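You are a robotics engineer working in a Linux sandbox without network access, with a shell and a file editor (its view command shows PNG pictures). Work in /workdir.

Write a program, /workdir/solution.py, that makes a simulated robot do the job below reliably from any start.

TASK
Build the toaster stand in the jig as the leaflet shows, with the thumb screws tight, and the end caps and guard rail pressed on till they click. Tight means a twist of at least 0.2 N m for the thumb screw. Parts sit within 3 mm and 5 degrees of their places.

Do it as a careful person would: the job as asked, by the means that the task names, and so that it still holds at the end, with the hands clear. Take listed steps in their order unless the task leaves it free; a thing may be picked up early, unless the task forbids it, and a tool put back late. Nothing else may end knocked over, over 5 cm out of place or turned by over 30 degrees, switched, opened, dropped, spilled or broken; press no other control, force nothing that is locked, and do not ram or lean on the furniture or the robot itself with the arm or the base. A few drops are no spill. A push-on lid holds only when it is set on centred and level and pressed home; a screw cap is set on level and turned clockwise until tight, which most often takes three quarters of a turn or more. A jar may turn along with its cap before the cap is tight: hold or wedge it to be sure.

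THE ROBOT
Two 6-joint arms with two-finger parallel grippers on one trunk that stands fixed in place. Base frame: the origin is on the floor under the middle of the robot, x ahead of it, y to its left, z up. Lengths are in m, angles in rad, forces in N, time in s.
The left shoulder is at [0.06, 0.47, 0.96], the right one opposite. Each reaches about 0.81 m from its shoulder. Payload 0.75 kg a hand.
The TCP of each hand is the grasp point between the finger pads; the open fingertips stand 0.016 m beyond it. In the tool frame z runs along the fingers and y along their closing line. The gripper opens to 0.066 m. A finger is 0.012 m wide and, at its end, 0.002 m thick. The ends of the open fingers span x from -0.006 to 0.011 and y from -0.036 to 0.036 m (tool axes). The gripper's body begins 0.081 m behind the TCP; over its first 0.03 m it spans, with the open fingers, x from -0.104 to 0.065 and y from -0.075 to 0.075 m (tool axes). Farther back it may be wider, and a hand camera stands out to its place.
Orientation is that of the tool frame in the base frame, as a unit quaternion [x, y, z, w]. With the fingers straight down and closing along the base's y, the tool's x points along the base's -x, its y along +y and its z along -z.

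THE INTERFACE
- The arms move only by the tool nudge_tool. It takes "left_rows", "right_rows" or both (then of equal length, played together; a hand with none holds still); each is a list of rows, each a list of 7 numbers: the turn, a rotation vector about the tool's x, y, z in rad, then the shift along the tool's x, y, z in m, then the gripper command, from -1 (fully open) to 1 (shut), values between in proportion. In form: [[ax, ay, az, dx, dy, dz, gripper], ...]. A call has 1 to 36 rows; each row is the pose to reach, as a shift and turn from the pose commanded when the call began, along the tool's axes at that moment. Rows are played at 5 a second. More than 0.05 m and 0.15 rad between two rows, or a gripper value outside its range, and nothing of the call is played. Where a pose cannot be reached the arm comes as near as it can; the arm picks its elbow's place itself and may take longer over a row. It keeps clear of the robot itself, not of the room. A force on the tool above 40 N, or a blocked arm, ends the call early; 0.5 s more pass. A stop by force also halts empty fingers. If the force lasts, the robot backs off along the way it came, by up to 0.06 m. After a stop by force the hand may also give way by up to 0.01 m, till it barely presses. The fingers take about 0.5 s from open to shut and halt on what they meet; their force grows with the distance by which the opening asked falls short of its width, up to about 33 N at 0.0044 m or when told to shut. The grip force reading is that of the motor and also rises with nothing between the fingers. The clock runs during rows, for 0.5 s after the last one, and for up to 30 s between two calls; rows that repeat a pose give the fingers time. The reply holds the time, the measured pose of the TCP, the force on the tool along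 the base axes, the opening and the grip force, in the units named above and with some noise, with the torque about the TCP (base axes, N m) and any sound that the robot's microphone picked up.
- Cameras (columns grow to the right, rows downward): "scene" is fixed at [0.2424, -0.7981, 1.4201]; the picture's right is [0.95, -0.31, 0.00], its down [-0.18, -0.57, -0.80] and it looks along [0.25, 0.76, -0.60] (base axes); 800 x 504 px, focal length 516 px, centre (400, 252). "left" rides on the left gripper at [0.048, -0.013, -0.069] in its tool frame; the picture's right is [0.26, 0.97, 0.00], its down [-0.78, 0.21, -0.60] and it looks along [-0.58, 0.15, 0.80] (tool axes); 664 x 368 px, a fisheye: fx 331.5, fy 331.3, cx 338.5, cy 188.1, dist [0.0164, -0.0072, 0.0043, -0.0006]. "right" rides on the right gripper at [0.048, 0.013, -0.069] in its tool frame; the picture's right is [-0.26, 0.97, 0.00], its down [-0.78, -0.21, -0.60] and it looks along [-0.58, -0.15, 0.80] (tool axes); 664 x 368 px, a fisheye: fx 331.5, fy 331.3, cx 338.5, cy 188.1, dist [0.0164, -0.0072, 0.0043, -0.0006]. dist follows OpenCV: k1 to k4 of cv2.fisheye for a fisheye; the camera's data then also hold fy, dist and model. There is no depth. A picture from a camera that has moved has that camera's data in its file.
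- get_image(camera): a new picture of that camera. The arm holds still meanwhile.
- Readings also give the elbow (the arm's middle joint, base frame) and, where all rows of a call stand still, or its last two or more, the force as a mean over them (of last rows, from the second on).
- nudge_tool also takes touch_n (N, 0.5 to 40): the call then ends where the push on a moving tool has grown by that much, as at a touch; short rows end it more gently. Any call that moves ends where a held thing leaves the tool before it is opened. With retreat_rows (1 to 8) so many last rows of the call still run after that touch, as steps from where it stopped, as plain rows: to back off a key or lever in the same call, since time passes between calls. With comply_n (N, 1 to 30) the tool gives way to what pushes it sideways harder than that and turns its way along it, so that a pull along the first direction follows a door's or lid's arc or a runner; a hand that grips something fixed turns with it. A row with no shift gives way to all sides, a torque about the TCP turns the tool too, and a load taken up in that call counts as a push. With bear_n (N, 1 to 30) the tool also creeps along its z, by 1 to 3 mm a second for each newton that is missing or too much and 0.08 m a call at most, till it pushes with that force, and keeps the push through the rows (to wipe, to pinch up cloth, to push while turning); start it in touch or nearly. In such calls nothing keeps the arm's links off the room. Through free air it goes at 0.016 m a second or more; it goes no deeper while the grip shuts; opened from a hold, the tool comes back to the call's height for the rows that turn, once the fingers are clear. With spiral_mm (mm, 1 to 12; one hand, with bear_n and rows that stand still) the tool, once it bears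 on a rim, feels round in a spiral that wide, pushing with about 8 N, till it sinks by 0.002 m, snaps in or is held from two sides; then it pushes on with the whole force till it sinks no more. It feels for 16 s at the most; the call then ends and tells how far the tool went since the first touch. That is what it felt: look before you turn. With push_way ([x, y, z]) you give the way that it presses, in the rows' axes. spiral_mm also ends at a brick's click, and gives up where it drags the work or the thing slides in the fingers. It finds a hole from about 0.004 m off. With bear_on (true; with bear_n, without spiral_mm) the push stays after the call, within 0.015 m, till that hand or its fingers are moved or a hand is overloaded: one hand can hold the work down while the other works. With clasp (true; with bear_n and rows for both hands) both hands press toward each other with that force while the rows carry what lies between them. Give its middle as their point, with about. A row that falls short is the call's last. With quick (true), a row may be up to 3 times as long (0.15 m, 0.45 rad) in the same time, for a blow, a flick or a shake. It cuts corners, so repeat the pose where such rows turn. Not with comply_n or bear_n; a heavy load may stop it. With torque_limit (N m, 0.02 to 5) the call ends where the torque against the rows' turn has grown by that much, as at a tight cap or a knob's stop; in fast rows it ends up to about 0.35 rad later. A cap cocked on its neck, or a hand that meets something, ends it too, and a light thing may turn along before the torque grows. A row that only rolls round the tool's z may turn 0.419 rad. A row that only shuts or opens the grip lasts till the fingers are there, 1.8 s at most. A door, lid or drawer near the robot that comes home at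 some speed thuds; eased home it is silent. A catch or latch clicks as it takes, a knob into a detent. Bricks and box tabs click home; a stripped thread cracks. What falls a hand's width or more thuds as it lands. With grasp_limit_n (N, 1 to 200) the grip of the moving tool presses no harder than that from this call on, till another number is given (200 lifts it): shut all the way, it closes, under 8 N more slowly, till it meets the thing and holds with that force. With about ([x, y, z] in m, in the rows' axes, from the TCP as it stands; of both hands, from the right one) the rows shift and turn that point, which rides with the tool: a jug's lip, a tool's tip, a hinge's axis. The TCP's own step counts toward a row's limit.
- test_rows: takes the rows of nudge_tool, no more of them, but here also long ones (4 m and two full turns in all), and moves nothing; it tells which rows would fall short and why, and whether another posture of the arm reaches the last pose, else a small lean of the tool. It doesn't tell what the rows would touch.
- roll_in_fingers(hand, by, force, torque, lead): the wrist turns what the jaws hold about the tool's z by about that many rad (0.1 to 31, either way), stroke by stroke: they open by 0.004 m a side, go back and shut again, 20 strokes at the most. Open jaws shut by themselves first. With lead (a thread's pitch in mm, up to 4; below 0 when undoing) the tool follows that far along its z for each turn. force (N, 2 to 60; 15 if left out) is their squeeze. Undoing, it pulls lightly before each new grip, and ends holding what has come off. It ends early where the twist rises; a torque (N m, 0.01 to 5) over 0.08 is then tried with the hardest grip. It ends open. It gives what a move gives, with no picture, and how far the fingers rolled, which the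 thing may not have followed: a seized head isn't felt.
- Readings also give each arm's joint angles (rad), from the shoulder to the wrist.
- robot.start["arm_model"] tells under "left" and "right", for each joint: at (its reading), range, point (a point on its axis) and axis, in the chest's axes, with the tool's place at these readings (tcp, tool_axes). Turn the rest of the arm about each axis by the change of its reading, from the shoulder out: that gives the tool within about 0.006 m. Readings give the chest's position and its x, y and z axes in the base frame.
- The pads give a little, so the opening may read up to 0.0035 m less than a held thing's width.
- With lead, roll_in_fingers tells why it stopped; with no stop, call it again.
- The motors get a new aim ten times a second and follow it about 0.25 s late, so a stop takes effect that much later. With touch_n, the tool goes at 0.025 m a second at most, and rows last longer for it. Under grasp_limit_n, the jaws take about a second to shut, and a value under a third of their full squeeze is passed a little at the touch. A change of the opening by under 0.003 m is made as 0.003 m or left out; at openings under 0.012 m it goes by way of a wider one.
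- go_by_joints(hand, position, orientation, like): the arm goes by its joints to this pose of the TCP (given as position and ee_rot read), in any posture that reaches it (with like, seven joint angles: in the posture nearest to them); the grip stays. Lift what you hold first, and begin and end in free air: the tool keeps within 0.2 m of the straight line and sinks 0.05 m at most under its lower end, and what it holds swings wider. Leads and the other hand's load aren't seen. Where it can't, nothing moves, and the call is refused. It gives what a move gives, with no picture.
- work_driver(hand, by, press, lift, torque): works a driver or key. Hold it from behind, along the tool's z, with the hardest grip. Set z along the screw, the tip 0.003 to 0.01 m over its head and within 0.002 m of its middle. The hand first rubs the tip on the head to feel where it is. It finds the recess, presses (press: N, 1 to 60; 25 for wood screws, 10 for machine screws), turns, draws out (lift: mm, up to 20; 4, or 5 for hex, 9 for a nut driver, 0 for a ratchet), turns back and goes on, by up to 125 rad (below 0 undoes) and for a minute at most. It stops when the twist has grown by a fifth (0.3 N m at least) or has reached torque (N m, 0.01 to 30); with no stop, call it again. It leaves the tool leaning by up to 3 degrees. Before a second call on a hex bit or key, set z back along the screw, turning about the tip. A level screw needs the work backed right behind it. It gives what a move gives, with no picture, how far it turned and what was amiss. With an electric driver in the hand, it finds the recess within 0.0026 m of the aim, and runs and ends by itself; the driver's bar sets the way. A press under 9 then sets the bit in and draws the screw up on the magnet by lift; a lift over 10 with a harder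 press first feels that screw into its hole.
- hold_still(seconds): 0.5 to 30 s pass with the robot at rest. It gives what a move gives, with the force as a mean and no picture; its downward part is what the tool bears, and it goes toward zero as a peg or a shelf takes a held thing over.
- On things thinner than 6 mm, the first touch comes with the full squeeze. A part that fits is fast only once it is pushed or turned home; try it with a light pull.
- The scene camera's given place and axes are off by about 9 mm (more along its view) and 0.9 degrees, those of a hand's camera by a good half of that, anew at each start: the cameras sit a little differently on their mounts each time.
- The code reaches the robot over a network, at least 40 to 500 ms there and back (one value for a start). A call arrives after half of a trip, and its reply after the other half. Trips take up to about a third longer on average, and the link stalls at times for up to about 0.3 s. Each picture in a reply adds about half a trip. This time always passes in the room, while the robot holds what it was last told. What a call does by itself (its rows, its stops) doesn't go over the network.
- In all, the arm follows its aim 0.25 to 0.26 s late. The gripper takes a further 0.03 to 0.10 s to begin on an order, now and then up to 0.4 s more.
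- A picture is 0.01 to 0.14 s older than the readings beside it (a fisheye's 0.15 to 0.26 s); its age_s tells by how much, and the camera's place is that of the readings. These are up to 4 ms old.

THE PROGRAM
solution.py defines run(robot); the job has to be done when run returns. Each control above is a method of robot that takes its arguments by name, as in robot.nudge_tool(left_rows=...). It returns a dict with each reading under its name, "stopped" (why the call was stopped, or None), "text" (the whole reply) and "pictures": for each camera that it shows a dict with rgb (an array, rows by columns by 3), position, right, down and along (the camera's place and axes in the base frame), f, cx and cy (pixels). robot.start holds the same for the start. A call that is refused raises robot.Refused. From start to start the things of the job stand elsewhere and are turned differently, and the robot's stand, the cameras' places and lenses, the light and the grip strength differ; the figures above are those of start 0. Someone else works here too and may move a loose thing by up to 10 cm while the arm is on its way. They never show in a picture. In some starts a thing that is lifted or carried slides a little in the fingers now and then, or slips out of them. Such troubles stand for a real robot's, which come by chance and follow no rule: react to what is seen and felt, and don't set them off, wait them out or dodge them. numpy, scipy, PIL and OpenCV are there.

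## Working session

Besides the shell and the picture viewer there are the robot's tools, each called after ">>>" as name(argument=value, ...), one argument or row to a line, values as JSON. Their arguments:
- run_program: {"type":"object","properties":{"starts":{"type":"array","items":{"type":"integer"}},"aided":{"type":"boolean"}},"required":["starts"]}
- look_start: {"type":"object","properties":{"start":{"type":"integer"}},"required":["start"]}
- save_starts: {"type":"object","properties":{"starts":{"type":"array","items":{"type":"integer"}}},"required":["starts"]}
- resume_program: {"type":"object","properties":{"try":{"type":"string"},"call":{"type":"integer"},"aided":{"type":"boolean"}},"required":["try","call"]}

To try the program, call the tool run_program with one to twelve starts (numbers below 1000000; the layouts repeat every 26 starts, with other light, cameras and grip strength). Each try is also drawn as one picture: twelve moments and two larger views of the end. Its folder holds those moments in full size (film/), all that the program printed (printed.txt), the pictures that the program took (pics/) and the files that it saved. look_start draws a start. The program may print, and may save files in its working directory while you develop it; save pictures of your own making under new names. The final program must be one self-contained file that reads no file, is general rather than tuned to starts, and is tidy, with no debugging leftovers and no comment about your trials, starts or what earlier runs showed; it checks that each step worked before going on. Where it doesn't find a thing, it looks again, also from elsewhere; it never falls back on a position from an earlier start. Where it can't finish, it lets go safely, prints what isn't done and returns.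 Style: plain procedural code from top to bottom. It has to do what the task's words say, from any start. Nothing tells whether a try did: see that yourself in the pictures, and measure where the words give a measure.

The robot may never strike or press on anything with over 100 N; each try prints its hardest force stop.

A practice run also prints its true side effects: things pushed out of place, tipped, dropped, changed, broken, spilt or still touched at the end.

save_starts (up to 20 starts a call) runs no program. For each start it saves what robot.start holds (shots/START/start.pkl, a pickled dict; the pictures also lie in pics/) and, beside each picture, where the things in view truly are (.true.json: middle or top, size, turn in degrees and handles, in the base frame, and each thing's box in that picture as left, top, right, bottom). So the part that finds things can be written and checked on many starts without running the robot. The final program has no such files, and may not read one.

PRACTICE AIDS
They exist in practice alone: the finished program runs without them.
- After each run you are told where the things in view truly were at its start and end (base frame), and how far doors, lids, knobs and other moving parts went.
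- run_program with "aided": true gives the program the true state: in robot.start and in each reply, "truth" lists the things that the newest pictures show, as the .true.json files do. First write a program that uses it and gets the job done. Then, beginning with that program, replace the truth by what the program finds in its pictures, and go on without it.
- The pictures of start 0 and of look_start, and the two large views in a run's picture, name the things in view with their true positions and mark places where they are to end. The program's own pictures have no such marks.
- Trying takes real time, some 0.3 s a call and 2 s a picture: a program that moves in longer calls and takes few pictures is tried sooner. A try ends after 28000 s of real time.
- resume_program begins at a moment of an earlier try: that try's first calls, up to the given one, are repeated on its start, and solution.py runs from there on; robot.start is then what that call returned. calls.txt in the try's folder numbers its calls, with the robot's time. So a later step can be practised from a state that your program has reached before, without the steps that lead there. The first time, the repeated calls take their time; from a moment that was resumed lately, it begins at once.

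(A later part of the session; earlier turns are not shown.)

```bash
cd /workdir && cat src/l_hands.py
```

```text
# ---------------------------------------------------------------- keeping track

PADS = np.array([0.003, 0, 0.008])


def landmarks():
    return [thing for thing in world.things if thing.kind not in SMALL and not in_hand(thing)]


def look_at(camera, *things, but=None):
    """Take a picture and fit the large things and these to it; gives the view."""
    return look(camera, [*(other for other in landmarks() if not any(other is thing for thing in (*things, but))), *things])


def watch(arm, thing, points, before):
    """A picture of some points of a thing from a new side, in a list that is empty if the hand finds no way to one."""
    near, far = (0.1, 0.22) if thing.kind in SMALL else (0.2, 0.38)
    eyes = [view.pose[:3, 3] for view in before]
    if arm.held or not (go_to_see(arm, points, near, far, eyes, 10 * DEG) or go_to_see(arm, points, far, 2 * far, eyes, 10 * DEG)):
        return []
    return [look_at(arm.name, but=thing)]


def take_views(thing, views):
    for view in views:
        measure_things(view, [thing])
        trace("view", view.camera, view.fits[thing.name], snap(view))  #D
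    take_reading(world.reading)


def doubt_between(thing, other, points):
    """How unsure the places of some of a thing's points are, sideways, as seen from another body."""
    T, rates = place(thing), rates_between(thing, other)
    sideways = [(step_at(T[:3, 3], point) @ rates)[3:5] for point in carry(T, points)]
    return max(np.sqrt(np.linalg.eigvalsh(J @ world.spread @ J.T)[-1]) for J in sideways)


def unsettle_stand():
    for thing in landmarks():
        if thing.done or thing.kind == "jig":
            unsettle(thing, 0.1, 0.4)


def slip_of(thing, turn_deg, shift_mm):
    """The spread of a held thing that may have turned about the closing line and slid between the pads."""
    tool = place(thing.parent)
    M = step_at(carry(tool, PADS), place(thing)[:3, 3]) @ both(tool[:3, :3])
    pried = 2.5 if thing.kind == "shelf" else 1
    return M @ size_of(turn_deg * np.array([0.4 * pried, 1, 0.4]), shift_mm * np.array([1, 0.3, 1])) @ M.T


def see_held(arm, views=None):
    """Find how the held thing sits in the fingers; if it seems to have shifted, the other hand looks too."""
    thing, views = arm.held, views or [look_at(arm.name)]
    swings = (0, 20, -20, 45, -45, 75, -75) if thing.mass < 0.08 else (0, 8, -8)
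    for attempt in range(4):
        T, slack = place(thing), 2.5 if thing.kind in SMALL else 1.5
        best = near = fit_near(thing, views, T, slip_of(thing, slack, 1.5))
        if near.fit < 0.72 and near.count >= 12:
            starts = [turned(T, angle * DEG * arm.pose[:3, 1], carry(arm.pose, PADS)) for angle in swings[:3 + 4 * attempt]]
            far = max((fit_near(thing, views, start, slip_of(thing, 4 * slack, 4)) for start in starts), key=lambda each: each.merit)
            best = far if far.fit > near.fit + 0.1 and far.merit > near.merit else near
            trace("held far", far.fit, far.count, step_between(T, far.pose) * np.repeat([1 / DEG, 1 / MM], 3))  #D
        trace("held", near.fit, near.count, in_hand_text(arm))  #D
        if best is near and (near.fit > 0.58 or near.count < 12) or best.fit > 0.62 and len(views) > 1:
            if best is not near:
                thing.pose = inverse(arm.pose) @ best.pose
            loosen(thing, slip_of(thing, slack, 1.5))
            return take_views(thing, views)
        for view in views[-1:]: snap(view)  #D
        if attempt < 3:
            views = views + watch(other_arm(arm), thing, carry(arm.pose, PADS), views)
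    if thing.kind in SMALL:
        set_aside(arm)
    raise Trouble("it has shifted in the fingers")


# ---------------------------------------------------------------- taking and leaving

def go_to(arm, T):
    """Travel to a pose; if the other arm is in the way, it makes room."""
    q, other = readings_for(arm, T), other_arm(arm)
    if leeway(q) < -0.08:
        raise Trouble("it is out of reach")
    if not other.held and gap_between(arm, q) < FAR:
        park(other)
    if not travel(arm, q, ((0.025, 400), (0.013, 1200))):
        if not other.held:
            park(other)
        if not travel(arm, q, ((0.013, 1200), (0.008, 2400))):
            raise Trouble("there is no way there")


def approach(arm, target, back, tolerance):
    """Bring the pads to a pose, or to some way before it, along the fingers."""
    return bring(arm, backed(target, back), [PADS], target[:3, 2], tolerance, 3)


def close_on(thing, grip):
    """Go for a thing and shut the fingers on it."""
    arm, opening = grip.arm, grip.width + 2 * grip.margin
    arm.grip = grip_for(opening)
    go_to(arm, backed(place(thing) @ grip.tool, BACK_OFF))
    if in_hand(thing):
        loosen(thing, slip_of(thing, 1.5, 1.5))
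    else:
        unsettle(thing, 1.5 if thing.kind in SMALL else 0.4, 1.5)
    for back, tolerance in ((0.02, 1.5 * MM), (0, 1.2 * MM)):
        view = look_at(arm.name, thing)
        trace("before", thing.name, view.fits[thing.name], snap(view))  #D
        if belies(view, thing):
            trouble = "it is not where it was"
            break
        if not approach(arm, place(thing) @ grip.tool, back, tolerance):
            trouble = "the fingers have met something"
            break
    else:
        set_grip(arm, 1.0)
        arm.width, arm.grip_cost, trouble = grip.width, grip.cost, "the fingers have missed it"
        trace("shut", arm.opening / MM, "of", grip.width / MM)  #D
        if max(grip.width - 4.5 * MM, 0.3 * grip.width) < arm.opening < grip.width + 1.6 * MM:
            return
        set_grip(arm, grip_for(max(opening, arm.opening + 0.006)))
    glide(arm, backed(place(thing) @ grip.tool, BACK_OFF))
    if not in_hand(thing) and thing.kind != "jig":
        forget(thing)
    raise Trouble(trouble)


def note_held(arm, thing, grip):
    """The fingers have drawn the thing between them."""
    attach(thing, arm)
    arm.held, arm.borne, wanted = thing, 1.0, inverse(grip.tool)
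    loosen(thing, slip_of(thing, 1.5, 1))
    step = step_at(thing.pose[:3, 3], PADS) @ step_between(thing.pose, wanted)
    rates = np.zeros((3, len(world.spread)))
    rates[:, thing.slot] = step_at(thing.pose[:3, 3], PADS)[[0, 2, 4]]
    world.spread[thing.slot, thing.slot] += np.diag([step[0], 0, step[2], 0, step[4], 0]) ** 2
    learn(rates, step[[0, 2, 4]], np.diag([1.5 * DEG, 1.5 * DEG, 0.5 * MM]) ** 2)
    thing.G0 = (arm, thing.pose.copy())  #D


def let_go(arm, opening, parent=None, spread=None):
    """Open the fingers and back off along them."""
    thing = arm.held
    if thing:
        attach(thing, parent)
        loosen(thing, size_of(1.5, 1.5) if spread is None else spread, middle_of(thing.form, place(thing)))
    arm.held = None
    set_grip(arm, grip_for(opening))
    glide(arm, backed(arm.pose, BACK_OFF))


def wiggle(arm, start, target, radius, twist=0.0):
    """Go from one pose to another in a widening and narrowing spiral."""
    step, shares = step_between(start, target), np.linspace(0, 1, 24)
    sizes, angles = np.sin((0.25 + 0.75 * shares) * np.pi), 23 * shares * np.pi / 4
    poses = [moved(start, share * step + size * np.array([0, 0, twist * np.sin(0.6 * a), radius * np.cos(a), radius * np.sin(a), 0]))
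             for share, size, a in zip(shares, sizes, angles)]
    follow(arm, readings_for(arm, poses), free=False)


def way_out(thing):
    """The first shift that lifts a thing most freely from among the others."""
    arm, placed = in_hand(thing), obstacles([thing])
    ways = [Z, unit(0.1 * Z - arm.pose[:3, 2])] + [unit((np.cos(a), np.sin(a), rise)) for rise in (2, 0.8) for a in np.arange(8) * np.pi / 4]
    balls = np.vstack([placed_balls(place(thing), thing.form.balls), placed_balls(arm.pose, hand_balls(arm, arm.opening))])
    before = room_gap(balls[:, None], placed)
    steps = np.linspace(0.15, 1, 7) * PICK_LIFTS[thing.kind]
    rubbing = [np.maximum(np.minimum(before, 2 * MM) - room_gap((balls + np.append(way, 0) * steps[:, None, None])[:, :, None], placed),
                          0).max(1).sum() + 0.01 * (1 - way[2]) for way in ways]
    return ways[int(np.argmin(rubbing))] * PICK_LIFTS[thing.kind]


def comes_along(arm, tray, height):
    """Whether a tray has risen with the part that is being drawn out of it."""
    unsettle(tray, 0.4, 1.5)
    views, T = [look_at(arm.name)], place(tray)
    M = step_at(middle_of(arm.held.form, place(arm.held)), T[:3, 3])
    lying = fit_near(tray, views, T, slack_of(tray, T, 1))
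    risen = lying if lying.fit > 0.72 else fit_near(tray, views, raised(T, 0.8 * height), M @ size_of(250 * height, 300 * height) @ M.T)
    trace("tray", lying.fit, lying.count, risen.fit, snap(views[0]))  #D
    return risen.fit > max(lying.fit + 0.1, 0.6)


def draw_out(arm, bearer):
    """Lift the held part out of its hole; if it binds there, set it back and shake it loose."""
    thing, start, tray = arm.held, arm.pose, bearer if "tray" in bearer.kind else None
    for radius in np.array([2.5 * (thing.kind == "rail" or not tray), 2.5, 3.5, 4.5]) * MM:
        last = start
        for height in (0.011, 0.024):
            if radius:
                wiggle(arm, last, raised(start, height), radius, 1.5 * DEG)
            else:
                glide(arm, raised(start, height), speed=0.2)
            last = raised(start, height)
            if tray and comes_along(arm, tray, height):
                break
        else:
            return glide(arm, raised(start, PICK_LIFTS[thing.kind]), speed=0.25)
        glide(arm, start, speed=0.15, free=False)
    let_go(arm, arm.width + 2 * MARGINS[-1], tray)
    raise Trouble("it sticks in its tray")


def draw_forth(shelf, grip):
    """Draw the shelf along its tray to where the fingers can come straight down on its pocket."""
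    arm, tray = grip.arm, shelf.parent
    close_on(shelf, grip)
    start = shelf.home = place(shelf)
    note_held(arm, shelf, grip)
    arm.borne, hold = 0.4, inverse(shelf.pose)
    glide(arm, raised(start, 0.004) @ hold, raised(drawn_forth(start), 0.004) @ hold, speed=0.15, free=False)
    arm.borne = 0.0
    glide(arm, drawn_forth(start) @ hold, speed=0.15, free=False)
    let_go(arm, grip.width + 2 * grip.margin)
    set_place(shelf, drawn_forth(start), size_of((0.2, 0.2, 3), (4, 4, 0.4)))
    if tray:
        unsettle(tray, 0.5, 2)
    if not shows(look_at(arm.name), shelf):
        forget(shelf)
        raise Trouble("it has not come along")
    shelf.lodged = True


def rake(thing, plan):
    """Press the tips of the shut fingers lightly on a thing and drag it along."""
    arm, shift = plan.first.arm, plan.to.pose[:3, 3] - place(thing)[:3, 3]
    arm.grip, thing.raked = 1.0, thing.raked + 1
    go_to(arm, backed(place(thing) @ plan.first.tool, BACK_OFF))
    unsettle(thing, 1.5, 1.5)
    if not belies(look_at(arm.name, thing), thing):
        T = place(thing) @ plan.first.tool
        approach(arm, raised(T, 0.003), 0, 1.5 * MM)
        glide(arm, raised(T, -0.004), shifted(raised(T, -0.004), shift), shifted(raised(T, 0.004), shift), speed=0.15, free=False)
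        glide(arm, backed(arm.pose, BACK_OFF))
        set_place(thing, shifted(place(thing), shift), size_of((1, 1, 10), (4, 4, 0.5)), thing.parent)
    arm.grip = -1.0
    forget(thing)


def slide_jig(socket, target):
    """Draw the jig along the table till one of its front sockets is at a place, in short steps and watching it."""
    jig, lead = things_of("jig")[0], 0.0
    plan = drawing_plan(jig, [jig.pose], grips_of("jig").tools[:, 1, 3] * socket[1] > 0)
    if not plan:
        raise Trouble("the jig's socket is out of reach")
    arm = plan.first.arm
    close_on(jig, plan.first)
    hold = inverse(jig.pose) @ arm.pose
    for _ in range(10):
        rest, before = (target - carry(jig.pose, socket)) * (1, 1, 0), arm.pose[:3, 3]
        trace("slide", rest / MM, lead / MM, yaw_of(jig.pose) / DEG)  #D
        if norm(rest) < 3.5 * MM or arm.opening < 0.02:
            break
        length = min(norm(rest), 0.01) + lead
        glide(arm, shifted(jig.pose @ hold, length * unit(rest)), speed=0.15, free=False)
        went = (arm.pose[:3, 3] - before) * (1, 1, 0)
        lead, jig.pose = np.clip(length - went @ unit(rest) - 2 * MM, 0, 0.025), shifted(jig.pose, went)
        for thing in landmarks():
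            if thing.parent is None:
                unsettle(thing, *((0.3 + 120 * norm(went), 1 + 300 * norm(went)) if thing is jig else (0.3, 1.5)))
        unsettle_stand()
        for camera in ("scene", arm.name):
            look_at(camera)
    glide(arm, jig.pose @ hold, free=False)
    let_go(arm, plan.first.width + 2 * plan.first.margin)
    unsettle(jig, 0.3, 1)
    look_at(arm.name)


def tip_up(arm):
    """Raise the shelf by its pocket till it all but hangs from the fingers, then lift it."""
    tools = tipping(place(arm.held)) @ inverse(arm.held.pose)
    arm.borne = 0.5
    follow(arm, paced(arm, [arm.q, *readings_for(arm, raised(tools[1:-1], -MM))], 0.4), free=False)
    arm.borne = 1.0
    glide(arm, tools[-1], speed=0.25)


def pick_up(thing, grip):
    arm, bearer = grip.arm, thing.parent
    close_on(thing, grip)
    thing.home, loose = place(thing), lies_loose(thing)
    note_held(arm, thing, grip)
    if thing.kind == "shelf":
        tip_up(arm)
    elif loose:
        glide(arm, shifted(arm.pose, way_out(thing)), speed=0.25)
    elif bearer and (thing.lodged or thing.kind in ("rail", "screw", "hook")):
        draw_out(arm, bearer)
    else:
        glide(arm, raised(arm.pose, PICK_LIFTS[thing.kind]), speed=0.25)
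    trace("lifted", arm.opening / MM)  #D
    for other in world.things:
        if not other.done and other is not thing and norm(middle_of(other.form, place(other)) - thing.home[:3, 3]) < 0.2:
            unsettle(other, 0.3, 1.2 if other is bearer else 0.5)
    see_held(arm)


def carry_to(arm, T):
    go_to(arm, T @ inverse(arm.held.pose))


def pass_over(thing, plan):
    """Pass a thing from one hand to the other in the air."""
    giver, taker = plan.first.arm, plan.last.arm
    carry_to(giver, plan.to.pose)
    views = [look_at(giver.name)]
    if thing.kind == "shelf":
        views += watch(taker, thing, carry(place(thing), [plan.last.tool[:3, 3], thing.form.centre]), [])
    see_held(giver, views)
    grip = Record(**{**vars(plan.last), "margin": MARGINS[thing.kind in SMALL]})
    close_on(thing, grip)
    giver.held = None
    set_grip(giver, grip_for(giver.width + 2 * grip.margin))
    note_held(taker, thing, grip)
    glide(giver, backed(giver.pose, BACK_OFF))
    park(giver)
    see_held(taker)


def put_down(arm, T, margin):
    """Leave the held thing at rest in a pose."""
    thing = arm.held
    carry_to(arm, raised(T, 0.03))
    see_held(arm)
    bring(arm, raised(T, 0.008) @ inverse(thing.pose), thing.pose[None, :3, 3], -Z, 2 * MM, 2)
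    glide(arm, raised(T, -0.001) @ inverse(thing.pose), free=False)
    let_go(arm, arm.width + 2 * margin, spread=size_of(6, 3))
    thing.lodged = False
    view = look_at(arm.name, thing)
    trace("put down", view.fits[thing.name], snap(view))  #D
    if not shows(view, thing):
        forget(thing)
        raise Trouble("it has rolled away")


def set_aside(arm):
    """Be rid of the held thing: a small one is let go just over the shelf, another goes back to where it was."""
    thing, spots = arm.held, free_spots(arm.held)
    if not spots:
        way = tipping(thing.home)[::-1] if thing.kind == "shelf" else [raised(thing.home, PICK_LIFTS[thing.kind]), thing.home]
        carry_to(arm, way[0])
        glide(arm, *(T @ inverse(thing.pose) for T in way[1:]), speed=0.2, free=False)
    else:
        tools = np.tile(np.eye(4), (1500, 1, 1))
        tools[:, :3, :3] = Rotation.random(len(tools), rng=RANDOM).as_matrix()
        points = np.vstack([carry(thing.pose, thing.form.corners), PADS + 0.016 * Z])
        tools[:, :3, 3] = np.array(spots)[RANDOM.integers(len(spots), size=len(tools))] - tools[:, :3, :3] @ PADS * (1, 1, 0)
        tools[:, 2, 3] += 0.003 - (tools[:, 2, :3] @ points.T).min(1)
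        costs = reach_cost(arm, 0, tools, raised(tools, 0.03), backed(tools, BACK_OFF))
        costs += 60 * (tools @ thing.pose)[:, 2] @ np.append(thing.form.centre, 1)
        costs += 9 * (room_gap(hand_at(arm, tools, np.full(len(tools), arm.opening + 0.016)), obstacles([thing])) < 4 * MM)
        go_to(arm, raised(tools[costs.argmin()], 0.03))
        glide(arm, tools[costs.argmin()], speed=0.2, free=False)
    let_go(arm, arm.opening + 0.016)
    forget(thing)


# ---------------------------------------------------------------- fitting a part into its seat

def tips_of(kind):
    return np.multiply(TIPS[kind], MM)


def gauge(arm, seat):
    """Look, also with the other hand, until it is sure enough how the held part stands to its seat."""
    thing, other, tips = arm.held, other_arm(arm), tips_of(seat.kind)
    points = np.vstack([carry(place(thing), tips), carry(raised(goal_of(seat), DEPTHS[thing.kind]), tips)])
    views = [look_at(arm.name)]
    views += watch(other, thing, points, views)
    see_held(arm, views)
    for _ in range(2):
        trace("doubt", doubt_between(thing, seat.base, tips) / MM)  #D
        if doubt_between(thing, seat.base, tips) > (0.8 if thing.kind in SMALL else 0.6) * MM:
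            more = watch(other, thing, points, views)
            take_views(thing, more)
            views += more


def height_over(thing, goal):
    tips = tips_of(thing.kind)
    return carry(inverse(goal) @ place(thing), tips)[:, 2].mean() - tips[:, 2].mean()


def sink(arm, seat, turns):
    """Lower the held part into its seat; False if it stays on top."""
    thing, depth = arm.held, DEPTHS[seat.kind]
    goal = goal_of(seat, turns)
    tips = carry(thing.pose, tips_of(thing.kind))

    def tool_at(height):
        return raised(goal, height) @ inverse(thing.pose)

    bring(arm, tool_at(depth + 0.004), tips, -Z, 0.9 * MM, 5)
    height, lowest = depth + 0.004, seat.rest - 3 * MM
    while height > lowest:
        lower = max(height - (0.01 if height > depth else 0.008), lowest)
        glide(arm, tool_at(lower), start=tool_at(height), speed=0.15, free=False)
        height = lower
        trace("sink", height / MM, "is", height_over(thing, goal) / MM, off_target(arm, tool_at(height), tips, -Z)[0] / MM, arm.opening / MM)  #D
        for radius in (2.5 * MM, 4.5 * MM, None):
            if height_over(thing, goal) < max(height, seat.rest) + 3.5 * MM:
                break
            if radius is None:
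                return False
            wiggle(arm, tool_at(height), tool_at(height), radius, 0.3 * radius / max(np.ptp(tips, axis=0).max() / 2, 0.02))
            trace("wiggled", height_over(thing, goal) / MM)  #D
    return True


def misfit(seat, T):
    """How far a part at this pose is from its seat, where 1 is the most that may be."""
    steps = np.array([step_between(goal_of(seat, k), T) for k in range(TURNS.get(seat.kind, 1))])
    if not seat.fast:
        steps[:, 5] -= np.clip(steps[:, 5], 0, seat.rest)
    if seat.kind == "screw":
        steps[:, 2] = 0
    leaning = np.linalg.norm(steps[:, :3], axis=1) / ((12 if seat.kind in SMALL else 4.5) * DEG)
    return np.maximum(leaning, np.linalg.norm(steps[:, 3:], axis=1) / (2.8 * MM)).min()


def whereabouts(thing, seat, turns, views):
    """Where the pictures show a part: in its seat, unless another pose fits them clearly better."""
    goal, depth = raised(goal_of(seat, turns), seat.rest * (not seat.fast)), DEPTHS[seat.kind]
    best = fit_near(thing, views, goal, slack_of(thing, goal, 0.8))
    best.astray = False
    if best.fit < 0.88:
        starts = (place(thing), raised(goal, depth / 3), raised(goal, 0.8 * depth))
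        stray = max((fit_near(thing, views, T, slack_of(thing, T, 4)) for T in starts), key=lambda each: each.merit)
        stray.astray = misfit(seat, stray.pose) > 1
        trace("where", best.fit, best.count, "stray", stray.fit, stray.count, step_between(goal, stray.pose) * np.repeat([1 / DEG, 1 / MM], 3))  #D
        if stray.fit > max(best.fit + 0.06, 0.6) and stray.merit > best.merit:
            best = stray
    best.seated = best.fit > 0.58 and not best.astray
    return best


def set_in(arm, seat, turns):
    """Bring the held part over its seat and lower it in."""
    thing, hover, clicks = arm.held, DEPTHS[seat.kind] + 0.012, world.clicks
    carry_to(arm, raised(goal_of(seat, turns), hover))
    mark_point("hover")  #D
    for _ in range(3):
        gauge(arm, seat)
        sunk = sink(arm, seat, turns)
        unsettle_stand()
        if world.clicks > clicks or sunk and not whereabouts(thing, seat, turns, [look_at(name) for name in HANDS]).astray:
            return
        glide(arm, raised(goal_of(seat, turns), hover) @ inverse(thing.pose), free=False)
    raise Trouble("it does not go in")


def seen_in(arm, thing, seat, turns):
    """Look whether a part that has been let go is in its seat, and from other sides if that is in doubt."""
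    points = carry(goal_of(seat), np.vstack([tips_of(seat.kind), thing.form.centre]))
    views = [look_at(name, but=thing) for name in HANDS]
    for watcher in (arm, other_arm(arm), None):
        found = whereabouts(thing, seat, turns, views)
        if found.seated or not watcher:
            break
        views += watch(watcher, thing, points, views)
    if found.fit > 0.58:
        set_place(thing, found.pose, slack_of(thing, found.pose, 1), seat.base)
        take_views(thing, views)
    else:
        for view in views: snap(view)  #D
        forget(thing)
    return found.seated
```

```bash
cd /workdir && cat src/k_seats.py && cat t43.py t33.py
```

```text
# ---------------------------------------------------------------- where the parts belong

# For each kind: how deep it sinks from first touch to its seat, and the points of it that have to find their holes.
DEPTHS = {"frame": 0.036, "brace": 0.018, "shelf": 0.012, "screw": 0.012, "cap": 0.01, "rail": 0.013, "hook": 0.0165}
TIPS = {"frame": [(x * POST_X, 0, 0) for x in SIDES], "brace": [(x * 120, 0, -7.5) for x in SIDES],
        "shelf": [(0, y * FRAME_Y, 0) for y in SIDES], "screw": [(0, 0, -12)], "cap": oblong(0, 0, 8, 8, 0),
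        "rail": [(x * BUSH_Y, 0, 0) for x in SIDES], "hook": oblong(0, 0, 2.7, 5.1, -16.5)}
RESTING = {"screw": 0.006, "cap": 0.001, "rail": 0.001}
TURNS = {"brace": 2, "rail": 2, "cap": 4, "screw": 24}


def seat(kind, name, base, at, yaw=0):
    """A place for a part on a base thing, in mm and degrees."""
    return Record(kind=kind, name=name, base=base, pose=pose(np.multiply(at, MM), turn(yaw * DEG * Z)), thing=None, pins=None,
                  turns=0, fast=False, turned=0.0, rest=RESTING.get(kind, 0.0) * ("tray" not in base.kind))


def mounted(kind):
    return [each.thing for each in world.seats if each.kind == kind and each.thing]


def seats_for(kind):
    """The places of one step of the leaflet, the farthest from the robot first."""
    jig, names = things_of("jig")[0], {-1: "right", 1: "left"}
    if kind == "frame":
        return [seat(kind, f"{names[y]} side frame", jig, (0, y * FRAME_Y, 12), 90 + 90 * y) for y in (1, -1)]
    frames = sorted(mounted("frame"), key=lambda frame: place(frame)[1, 3])
    if kind == "brace":
        seats = [seat(kind, f"{name} cross brace", jig, (x, 0, 68.5), 90) for name, x in zip(("back", "middle", "front"), BRACE_X)]
        for each, x in zip(seats, BRACE_X):
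            each.pins = [(frames[0], (x, 20, 56.5)), (frames[1], (-x, 20, 56.5))]
        return seats
    if kind == "shelf":
        seats = [seat(kind, "shelf", jig, (0, 0, 182))]
        seats[0].pins = [(frame, (0, 0, 170)) for frame in frames]
        return seats
    corners = [(x, y, f"{row} {names[y]}") for x, row in ((1, "back"), (-1, "front")) for y in SIDES]
    if kind == "cap":
        return [seat(kind, name + " end cap", frames[y > 0], (-y * x * POST_X, 0, 195)) for x, y, name in corners]
    shelf = mounted("shelf")[0]
    if kind == "screw":
        return [seat(kind, name + " thumb screw", shelf, (x * SCREW_X, y * FRAME_Y, 4)) for x, y, name in corners]
    if kind == "rail":
        return [seat(kind, "guard rail", shelf, (BUSH_X, 0, 4), 90)]
    return [seat(kind, f"hook {k + 3}", shelf, (POCKET_X, k * POCKET_PITCH, 18)) for k in range(-2, 3)]


def goal_of(seat, turns=0):
    """The pose of a part in its seat; a part that spans the frames goes by where their pins truly are."""
    T = place(seat.base) @ seat.pose
    if seat.pins:
        a, b = (carry(place(frame), np.multiply(point, MM)) for frame, point in seat.pins)
        T = turned(pose((a + b) / 2, T[:3, :3]), np.cross(place(seat.base)[:3, 1], unit(b - a)))
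    return T @ pose(R=turn(2 * np.pi * turns / TURNS.get(seat.kind, 1) * Z))


def ways_into(seats, cost=0.0):
    return [Record(pose=goal_of(seat, turns), seat=seat, turns=turns, cost=cost)
            for seat in seats for turns in range(TURNS.get(seat.kind, 1))]


def lodgings_for(thing, seats):
    """Other free places in which a part can be left standing, to be taken anew."""
    kind = thing.kind
    if thing.lodged or kind not in ("brace", *SMALL):
        return []
    places = [each for each in world.seats if each.kind == kind and not any(each is wanted for wanted in seats)]
    if kind in ("screw", "hook"):
        places += [seat(kind, "place in the tray", tray, at) for tray in things_of("small tray") for at in TRAY_PLACES[kind][2]]
    others = [(other.form, place(other)) for other in world.things if other.kind in (kind, *SMALL) and other is not thing]
    return ways_into([each for each in places if gaps_to(placed_balls(goal_of(each), thing.form.balls), others).min() > 5 * MM], 0.5)


def plan_for(thing, seats, shunned=()):
    if thing.kind == "screw" and not in_hand(thing):
        thing.pose = thing.pose @ pose(R=turn(np.arctan2(-place(thing)[2, 0], place(thing)[2, 1]) * Z))
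    if thing.kind == "shelf" and not thing.lodged and not in_hand(thing):
        return drawing_plan(thing, [place(thing), drawn_forth(place(thing))])
    return plan_move(thing, ways_into(seats), lodgings_for(thing, seats), shunned)
exec(open('/workdir/t33.py').read().rsplit("if __na"+"me__",1)[0])
np.set_printoptions(precision=3)
for run in ('032_start61','033_start79'):
  surveyed(run);seats=upto('shelf');th=things_of('shelf')[0];g=grips_of('shelf');J=things_of('jig')[0].pose;T=inverse(J)@place(th);print(J[:2,3],T[:3,3],T[:3,0],T[:3,2],(inverse(J)@place(things_of('shelf tray')[0]))[:3,[0,3]].T)
  world.boldness=0
  print([np.isfinite(costs_at(world.arms['left'],th,g,[P],.006,load=.2)[0]).sum() for P in (place(th),drawn_forth(place(th)))],[t.name for t in world.things if t.kind in SMALL and norm(place(t)[:3,3]-place(th)[:3,3])<.2])
exec(open('/workdir/t32.py').read().rsplit("if __na"+"me__",1)[0])
def upto(kind):
    for k in DEPTHS:
        seats=seats_for(k);world.seats+=seats
        if k==kind: return seats
        for e,th in zip(seats,things_of(k)): e.thing=th;th.done=True;set_place(th,goal_of(e),size_of(1,1))
if __name__=='__main__':
  for run in sys.argv[1:]:
    surveyed(run);seats=upto('shelf');th=things_of('shelf')[0];g=grips_of('shelf');world.boldness=0
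    print(run,things_of('jig')[0].pose[:2,3],len(g.costs),place(th)[:3,3],place(th)[:3,0])
    for arm in world.arms.values():
        (c,),_=costs_at(arm,th,g,[place(th)],0.04,load=.25)
        s=costs_of_taking(arm,th,g);e,_=costs_at(arm,th,g,[goal_of(seats[0])],0.024);e=e[0];e[g.widths<.016]=np.inf
        print(arm.name,'at',np.isfinite(c).sum(),c.min(),'take',np.isfinite(s.costs).sum(),s.costs.min(),'end',np.isfinite(e).sum(),e.min())
        for k in np.nonzero(np.isfinite(c))[0][:6]:
            T=place(th);print(' ',grip_text(Record(arm=arm,tool=g.tools[k],margin=0),T),'%.2f'%c[k],[ (readings_for(arm,tipped(drawn_near(T,0),sh)@g.tools[k])).round(2) for sh in (0,.5,1)])
```

```bash
cd /workdir && python t43.py 2>&1 | tail; cat src/b_forms.py | sed -n 1,132p; cat t32.py
```

```text
[ 0.554 -0.042] [-0.052  0.315  0.021] [-0.017  1.    -0.005] [0.003 0.005 1.   ] [[ 1.     0.014  0.002]
 [-0.053  0.309 -0.   ]]
[np.int64(0), np.int64(48)] []
[ 0.553 -0.038] [-0.081  0.319  0.021] [-0.     1.    -0.003] [0.002 0.003 1.   ] [[ 1.    -0.001 -0.002]
 [-0.081  0.313  0.001]]
[np.int64(4), np.int64(51)] ['hook 28']


# ---------------------------------------------------------------- the things (sizes in mm, z up)

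TABLE = 0.74
SIDES = (-1, 1)
SMALL = ("cap", "screw", "hook")
POST_X, FRAME_Y = 102.5, 140
SOCKETS = np.array([(x * POST_X, y * FRAME_Y, 30) for x in SIDES for y in SIDES]) * MM
BRACE_X = (60, 0, -60)
SCREW_X = 45
BUSH_X, BUSH_Y = 77, 100
POCKET_X, POCKET_PITCH = -98.3, 50


def wire(path, radius, tone="steel"):
    return [rod(a, b, radius, tone) for a, b in zip(path, path[1:])]


def jig_pieces():
    pieces = [box(0, 0, 125, 170, 0, 12, "steel")]
    for x in SIDES:
        for y in SIDES:
            pieces += [box(x * POST_X, y * FRAME_Y, 14, 14, 12, 48, "orange"),
                       mark(oblong(x * POST_X, y * FRAME_Y, 10.2, 10.2, 48))]
    return pieces


def frame_pieces():
    """The posts stand on z = 0 and the tabs point along y."""
    pieces = [box(x * POST_X, 0, 7.5, 7.5, 0, 205, "dark") for x in SIDES]
    pieces += [box(0, 0, 96, 7.47, low, low + 15, "dark") for low in (46, 155)]
    for x in BRACE_X:
        pieces += [box(x, 16.7, 8, 9.3, 46, 49, "dark"), rod((x, 20, 49), (x, 20, 62), 3, "steel"),
                   rod((x, 20, 62), (x, 20, 67), 3, "steel", 1)]
    pieces += [rod((0, 0, 170), (0, 0, 177), 4, "steel"), rod((0, 0, 177), (0, 0, 182), 4, "steel", 1.3)]
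    return pieces + [mark(circle((x * SCREW_X, 0, 170), 3.3)) for x in SIDES]


def brace_pieces():
    return [box(0, 0, 129, 7.5, -7.5, 7.5, "dark")] + [mark(circle((x * 120, 0, 7.5), 3.5)) for x in SIDES]


def shelf_pieces():
    """The pockets are on the side of -x."""
    pieces = [box(0, 0, 91.9, 167.9, 0.1, 4, "dark")]
    for side in SIDES:
        pieces += [box(side * 91, 0, 1, 168, 0, 18, "dark"), box(0, side * 167, 91.97, 1, 0, 18, "dark"),
                   rod((BUSH_X, side * BUSH_Y, 4), (BUSH_X, side * BUSH_Y, 17), 5.7, "steel")]
        pieces += [mark(circle((x * SCREW_X, side * FRAME_Y, 4), 3.8 if x else 4.4)) for x in (-1, 0, 1)]
    for k in range(-2, 3):
        pieces += [box(POCKET_X, k * POCKET_PITCH, 6.3, 8.5, 4, 18, "steel"),
                   mark(oblong(POCKET_X, k * POCKET_PITCH, 4.4, 6.6, 18))]
    return pieces


def screw_pieces():
    """The collar's underside is at z = 0."""
    return [rod((0, 0, 15), (0, 0, 27), 12.6, "brass"), rod((0, 0, 0), (0, 0, 15), 7, "steel"),
            rod((0, 0, -12), (0, 0, 0), 3, "steel")]


def rail_pieces():
    bend = [(88 + 12 * np.cos(a), 0, 49 + 12 * np.sin(a)) for a in np.linspace(0, np.pi / 2, 4)]
    half = [(100, 0, 0)] + bend
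    return wire(half + [(-x, y, z) for x, y, z in half[::-1]], 3)


def hook_pieces():
    """The tab hangs from the origin; the wire is on the side of -x."""
    bend = [(-21 + 10 * np.cos(a), 0, -32 - 10 * np.sin(a)) for a in np.linspace(0, np.pi, 7)]
    return [box(-5, 0, 9.6, 6.9, 0, 13, "white"), box(0, 0, 2.7, 5.1, -16.5, 0, "white"),
            *wire([(-11, 0, 0), *bend, (-31, 0, -24)], 1.5)]


def frame_tray_pieces():
    pieces = [box(0, 30.5, 150, 134.5, 0, 8.3, "wood")]
    for x in SIDES:
        pieces += [box(x * POST_X, y, 14, 14, 8.3, 28, "wood") for y in (-9, -74)]
        pieces.append(box(x * 80, 98, 4, 55, 8.3, 16.5, "wood"))
    return pieces


def shelf_tray_pieces():
    bushes = [rod((x * BUSH_Y, 143, 8.3), (x * BUSH_Y, 143, 29), 8, "wood") for x in SIDES]
    return [box(0, 28, 175, 135, 0, 8.3, "wood")] + bushes + [box(x * 90, 6.5, 5, 85, 8.3, 20.3, "wood") for x in SIDES]


def small_tray_pieces():
    pieces = [box(32, 0, 55, 175, 0, 8.3, "wood"), box(81.5, 0, 4, 125, 8.3, 58.5, "wood")]
    pieces += [box(71.2, k * POCKET_PITCH, 6.3, 8.5, 44.5, 58.5, "wood") for k in range(-2, 3)]
    return pieces + [rod((0, 153 - 46.3 * k, 8.3), (0, 153 - 46.3 * k, 22.7), 10, "wood") for k in range(4)]


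def finger_pieces(side):
    """One finger in the tool's axes, with its tip at y = 0."""
    sections = [(16, -0.3, 9.4, 0, 2.1), (-37, -18.6, 19.8, 5.3, 24), (-41, -20, 26, 5.7, 26),
                (-50, -23, 29.5, 6, 28), (-81, -25, 24, 6, 34)]
    rings = [oblong((a + b) / 2, side * (c + d) / 2, (b - a) / 2, (d - c) / 2, z) for z, a, b, c, d in sections]
    return [loft(a, b, "plain") for a, b in zip(rings, rings[1:])]


def finger_lines(side):
    """The edges of a finger that its own camera sees."""
    lines = [((9.7, 3, 13.4), (18.2, 20.6, -28)), ((8, 0.1, 16), (1.2, 0, 16)), ((-0.9, 0.2, 14.2), (-19.3, 5.1, -39)),
             ((4.1, 2.2, -5.6), (10.6, 5.4, -38.2)), ((1.8, 2.2, -5.9), (-8.9, 5.1, -36.3))]
    return [mark(np.multiply(line, (1, side, 1)), unit(X - Z), closed=False) for line in lines]


def hand_pieces():
    return [box(0, 0, 30, 75, -108, -81, "plain"), box(0, 0, 28, 32, -215, -108, "plain"),
            box(-80, 0, 24, 22, -132, -86, "plain"), box(-45, 0, 20, 22, -135, -105, "plain")]


FORMS = {
    "jig": shape(jig_pieces(), 1.5),
    "frame": shape(frame_pieces(), 1.5),
    "brace": shape(brace_pieces(), 1.5),
    "shelf": shape(shelf_pieces(), 1.5),
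    "screw": shape(screw_pieces(), 0.8),
    "cap": shape([box(0, 0, 10.9, 10.9, 0, 18, "teal"), mark(oblong(0, 0, 8, 8, 0), -Z)], 0.8),
    "rail": shape(rail_pieces(), 1.5),
    "hook": shape(hook_pieces(), 0.8),
    "frame tray": shape(frame_tray_pieces(), 2),
    "shelf tray": shape(shelf_tray_pieces(), 2),
    "small tray": shape(small_tray_pieces(), 2),
    "stand": shape([box(0, 0, 180, 600, 0, 840, "plain")] + [box(60, y * 470, 75, 75, 840, 1000, "plain") for y in SIDES]),
    "hand": shape(hand_pieces()),
    "link": shape([box(0, 0, 32, 32, -10, 300, "plain")]),
}
FINGER_HULLS = {side: shape(finger_pieces(side)) for side in SIDES}
FINGER_LINES = {side: shape(finger_lines(side), 0.5) for side in SIDES}
# offline planner on surveyed worlds: python t32.py RUN.. [-v]   (caches the survey in v/w_RUN.pkl)
exec(open('/workdir/t31.py').read().rsplit("if __na"+"me__",1)[0])
def trace(*a): pass
KINDS=[a[3:].split(',') for a in sys.argv if a[:3]=='-k='];KINDS=KINDS[0] if KINDS else DEPTHS
def surveyed(run):
    f=f'/workdir/v/w_{run}.pkl';fs=_forms();fs[('R',)]=None
    if not os.path.exists(f):
        jig,wide,close=load(run);find_large(jig,wide,wide)
        for v in close: measure_things(v,world.things)
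        for _ in range(2): find_small(jig,close+wide[:10])
        world.walls=[(shape([box(300,0,140,260,0,330,'plain')]),jig.pose.copy())];world.reading={k:v for k,v in world.reading.items() if k!='pictures'};world.robot=None
        ids={id(v):k for k,v in _forms().items() if v is not None}
        class P(pickle.Pickler):
            def persistent_id(s,o): return ids.get(id(o))
        with open(f,'wb') as o: P(o).dump(vars(world))
    class U(pickle.Unpickler):
        def persistent_load(s,k): return fs[tuple(k)]
    vars(world).update(U(open(f,'rb')).load());world.seats=[]
    for t in world.things: t.raked=0
def dry(kinds=DEPTHS):
    line=''
    for kind in DEPTHS:
        seats=seats_for(kind);world.seats+=seats;line+=' '+kind[:2]+':'
        if kind=='cap':
            def slide(so,tg):
                j=things_of('jig')[0];p=drawing_plan(j,[j.pose],grips_of('jig').tools[:,1,3]*so[1]>0);d=tg-carry(j.pose,so);j.pose=shifted(j.pose,d)
                print('slide',so,d*1e3,p and plan_text(j,p))
            globals().update(slide_jig=slide,mark_point=lambda a:0);held=bring_within_reach(seats)
        if kind=='rail' and norm(carry(things_of('jig')[0].pose,held[0])-held[1])>.02: slide(*held)
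        for _ in seats:
            free=[e for e in seats if not e.thing];todo=[t for t in things_of(kind) if not t.done];p=None
            if not todo: line+=' ?';continue
            if kind in kinds:
                t=time.time();p,th=next_move(free if kind=='hook' else free[:1],[])
                if p and p.way in('draw','rake'):
                    line+=' '+p.way+'%.1f'%p.cost+'!'*world.boldness
                    if V: print(kind,plan_text(th,p))
                    set_place(th,p.to.pose,size_of(1,1));th.lodged=kind=='shelf';p,th=next_move(free if kind=='hook' else free[:1],[])
                line+=' '+('%s%.1f'%(p.way[0],p.cost)+'!'*world.boldness if p else 'XXX')
                if V and p: print(kind,plan_text(th,p),'%.1fs'%(time.time()-t))
            if not p: th=todo[0]
            e=p.to.seat if p and p.way=='direct' else free[0];e.thing=th;th.done=True;set_place(th,goal_of(e),size_of(1,1),e.base)
    return line
if __name__=='__main__':
  for run in [a for a in sys.argv[1:] if a[0]!='-']:
    surveyed(run);t0=time.time();line=dry(KINDS)
    print('L%d'%(int(run.split('start')[1])%26),(things_of('jig')[0].pose[:2,3]*1000).astype(int),line,'%.0fs'%(time.time()-t0),flush=True)
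```

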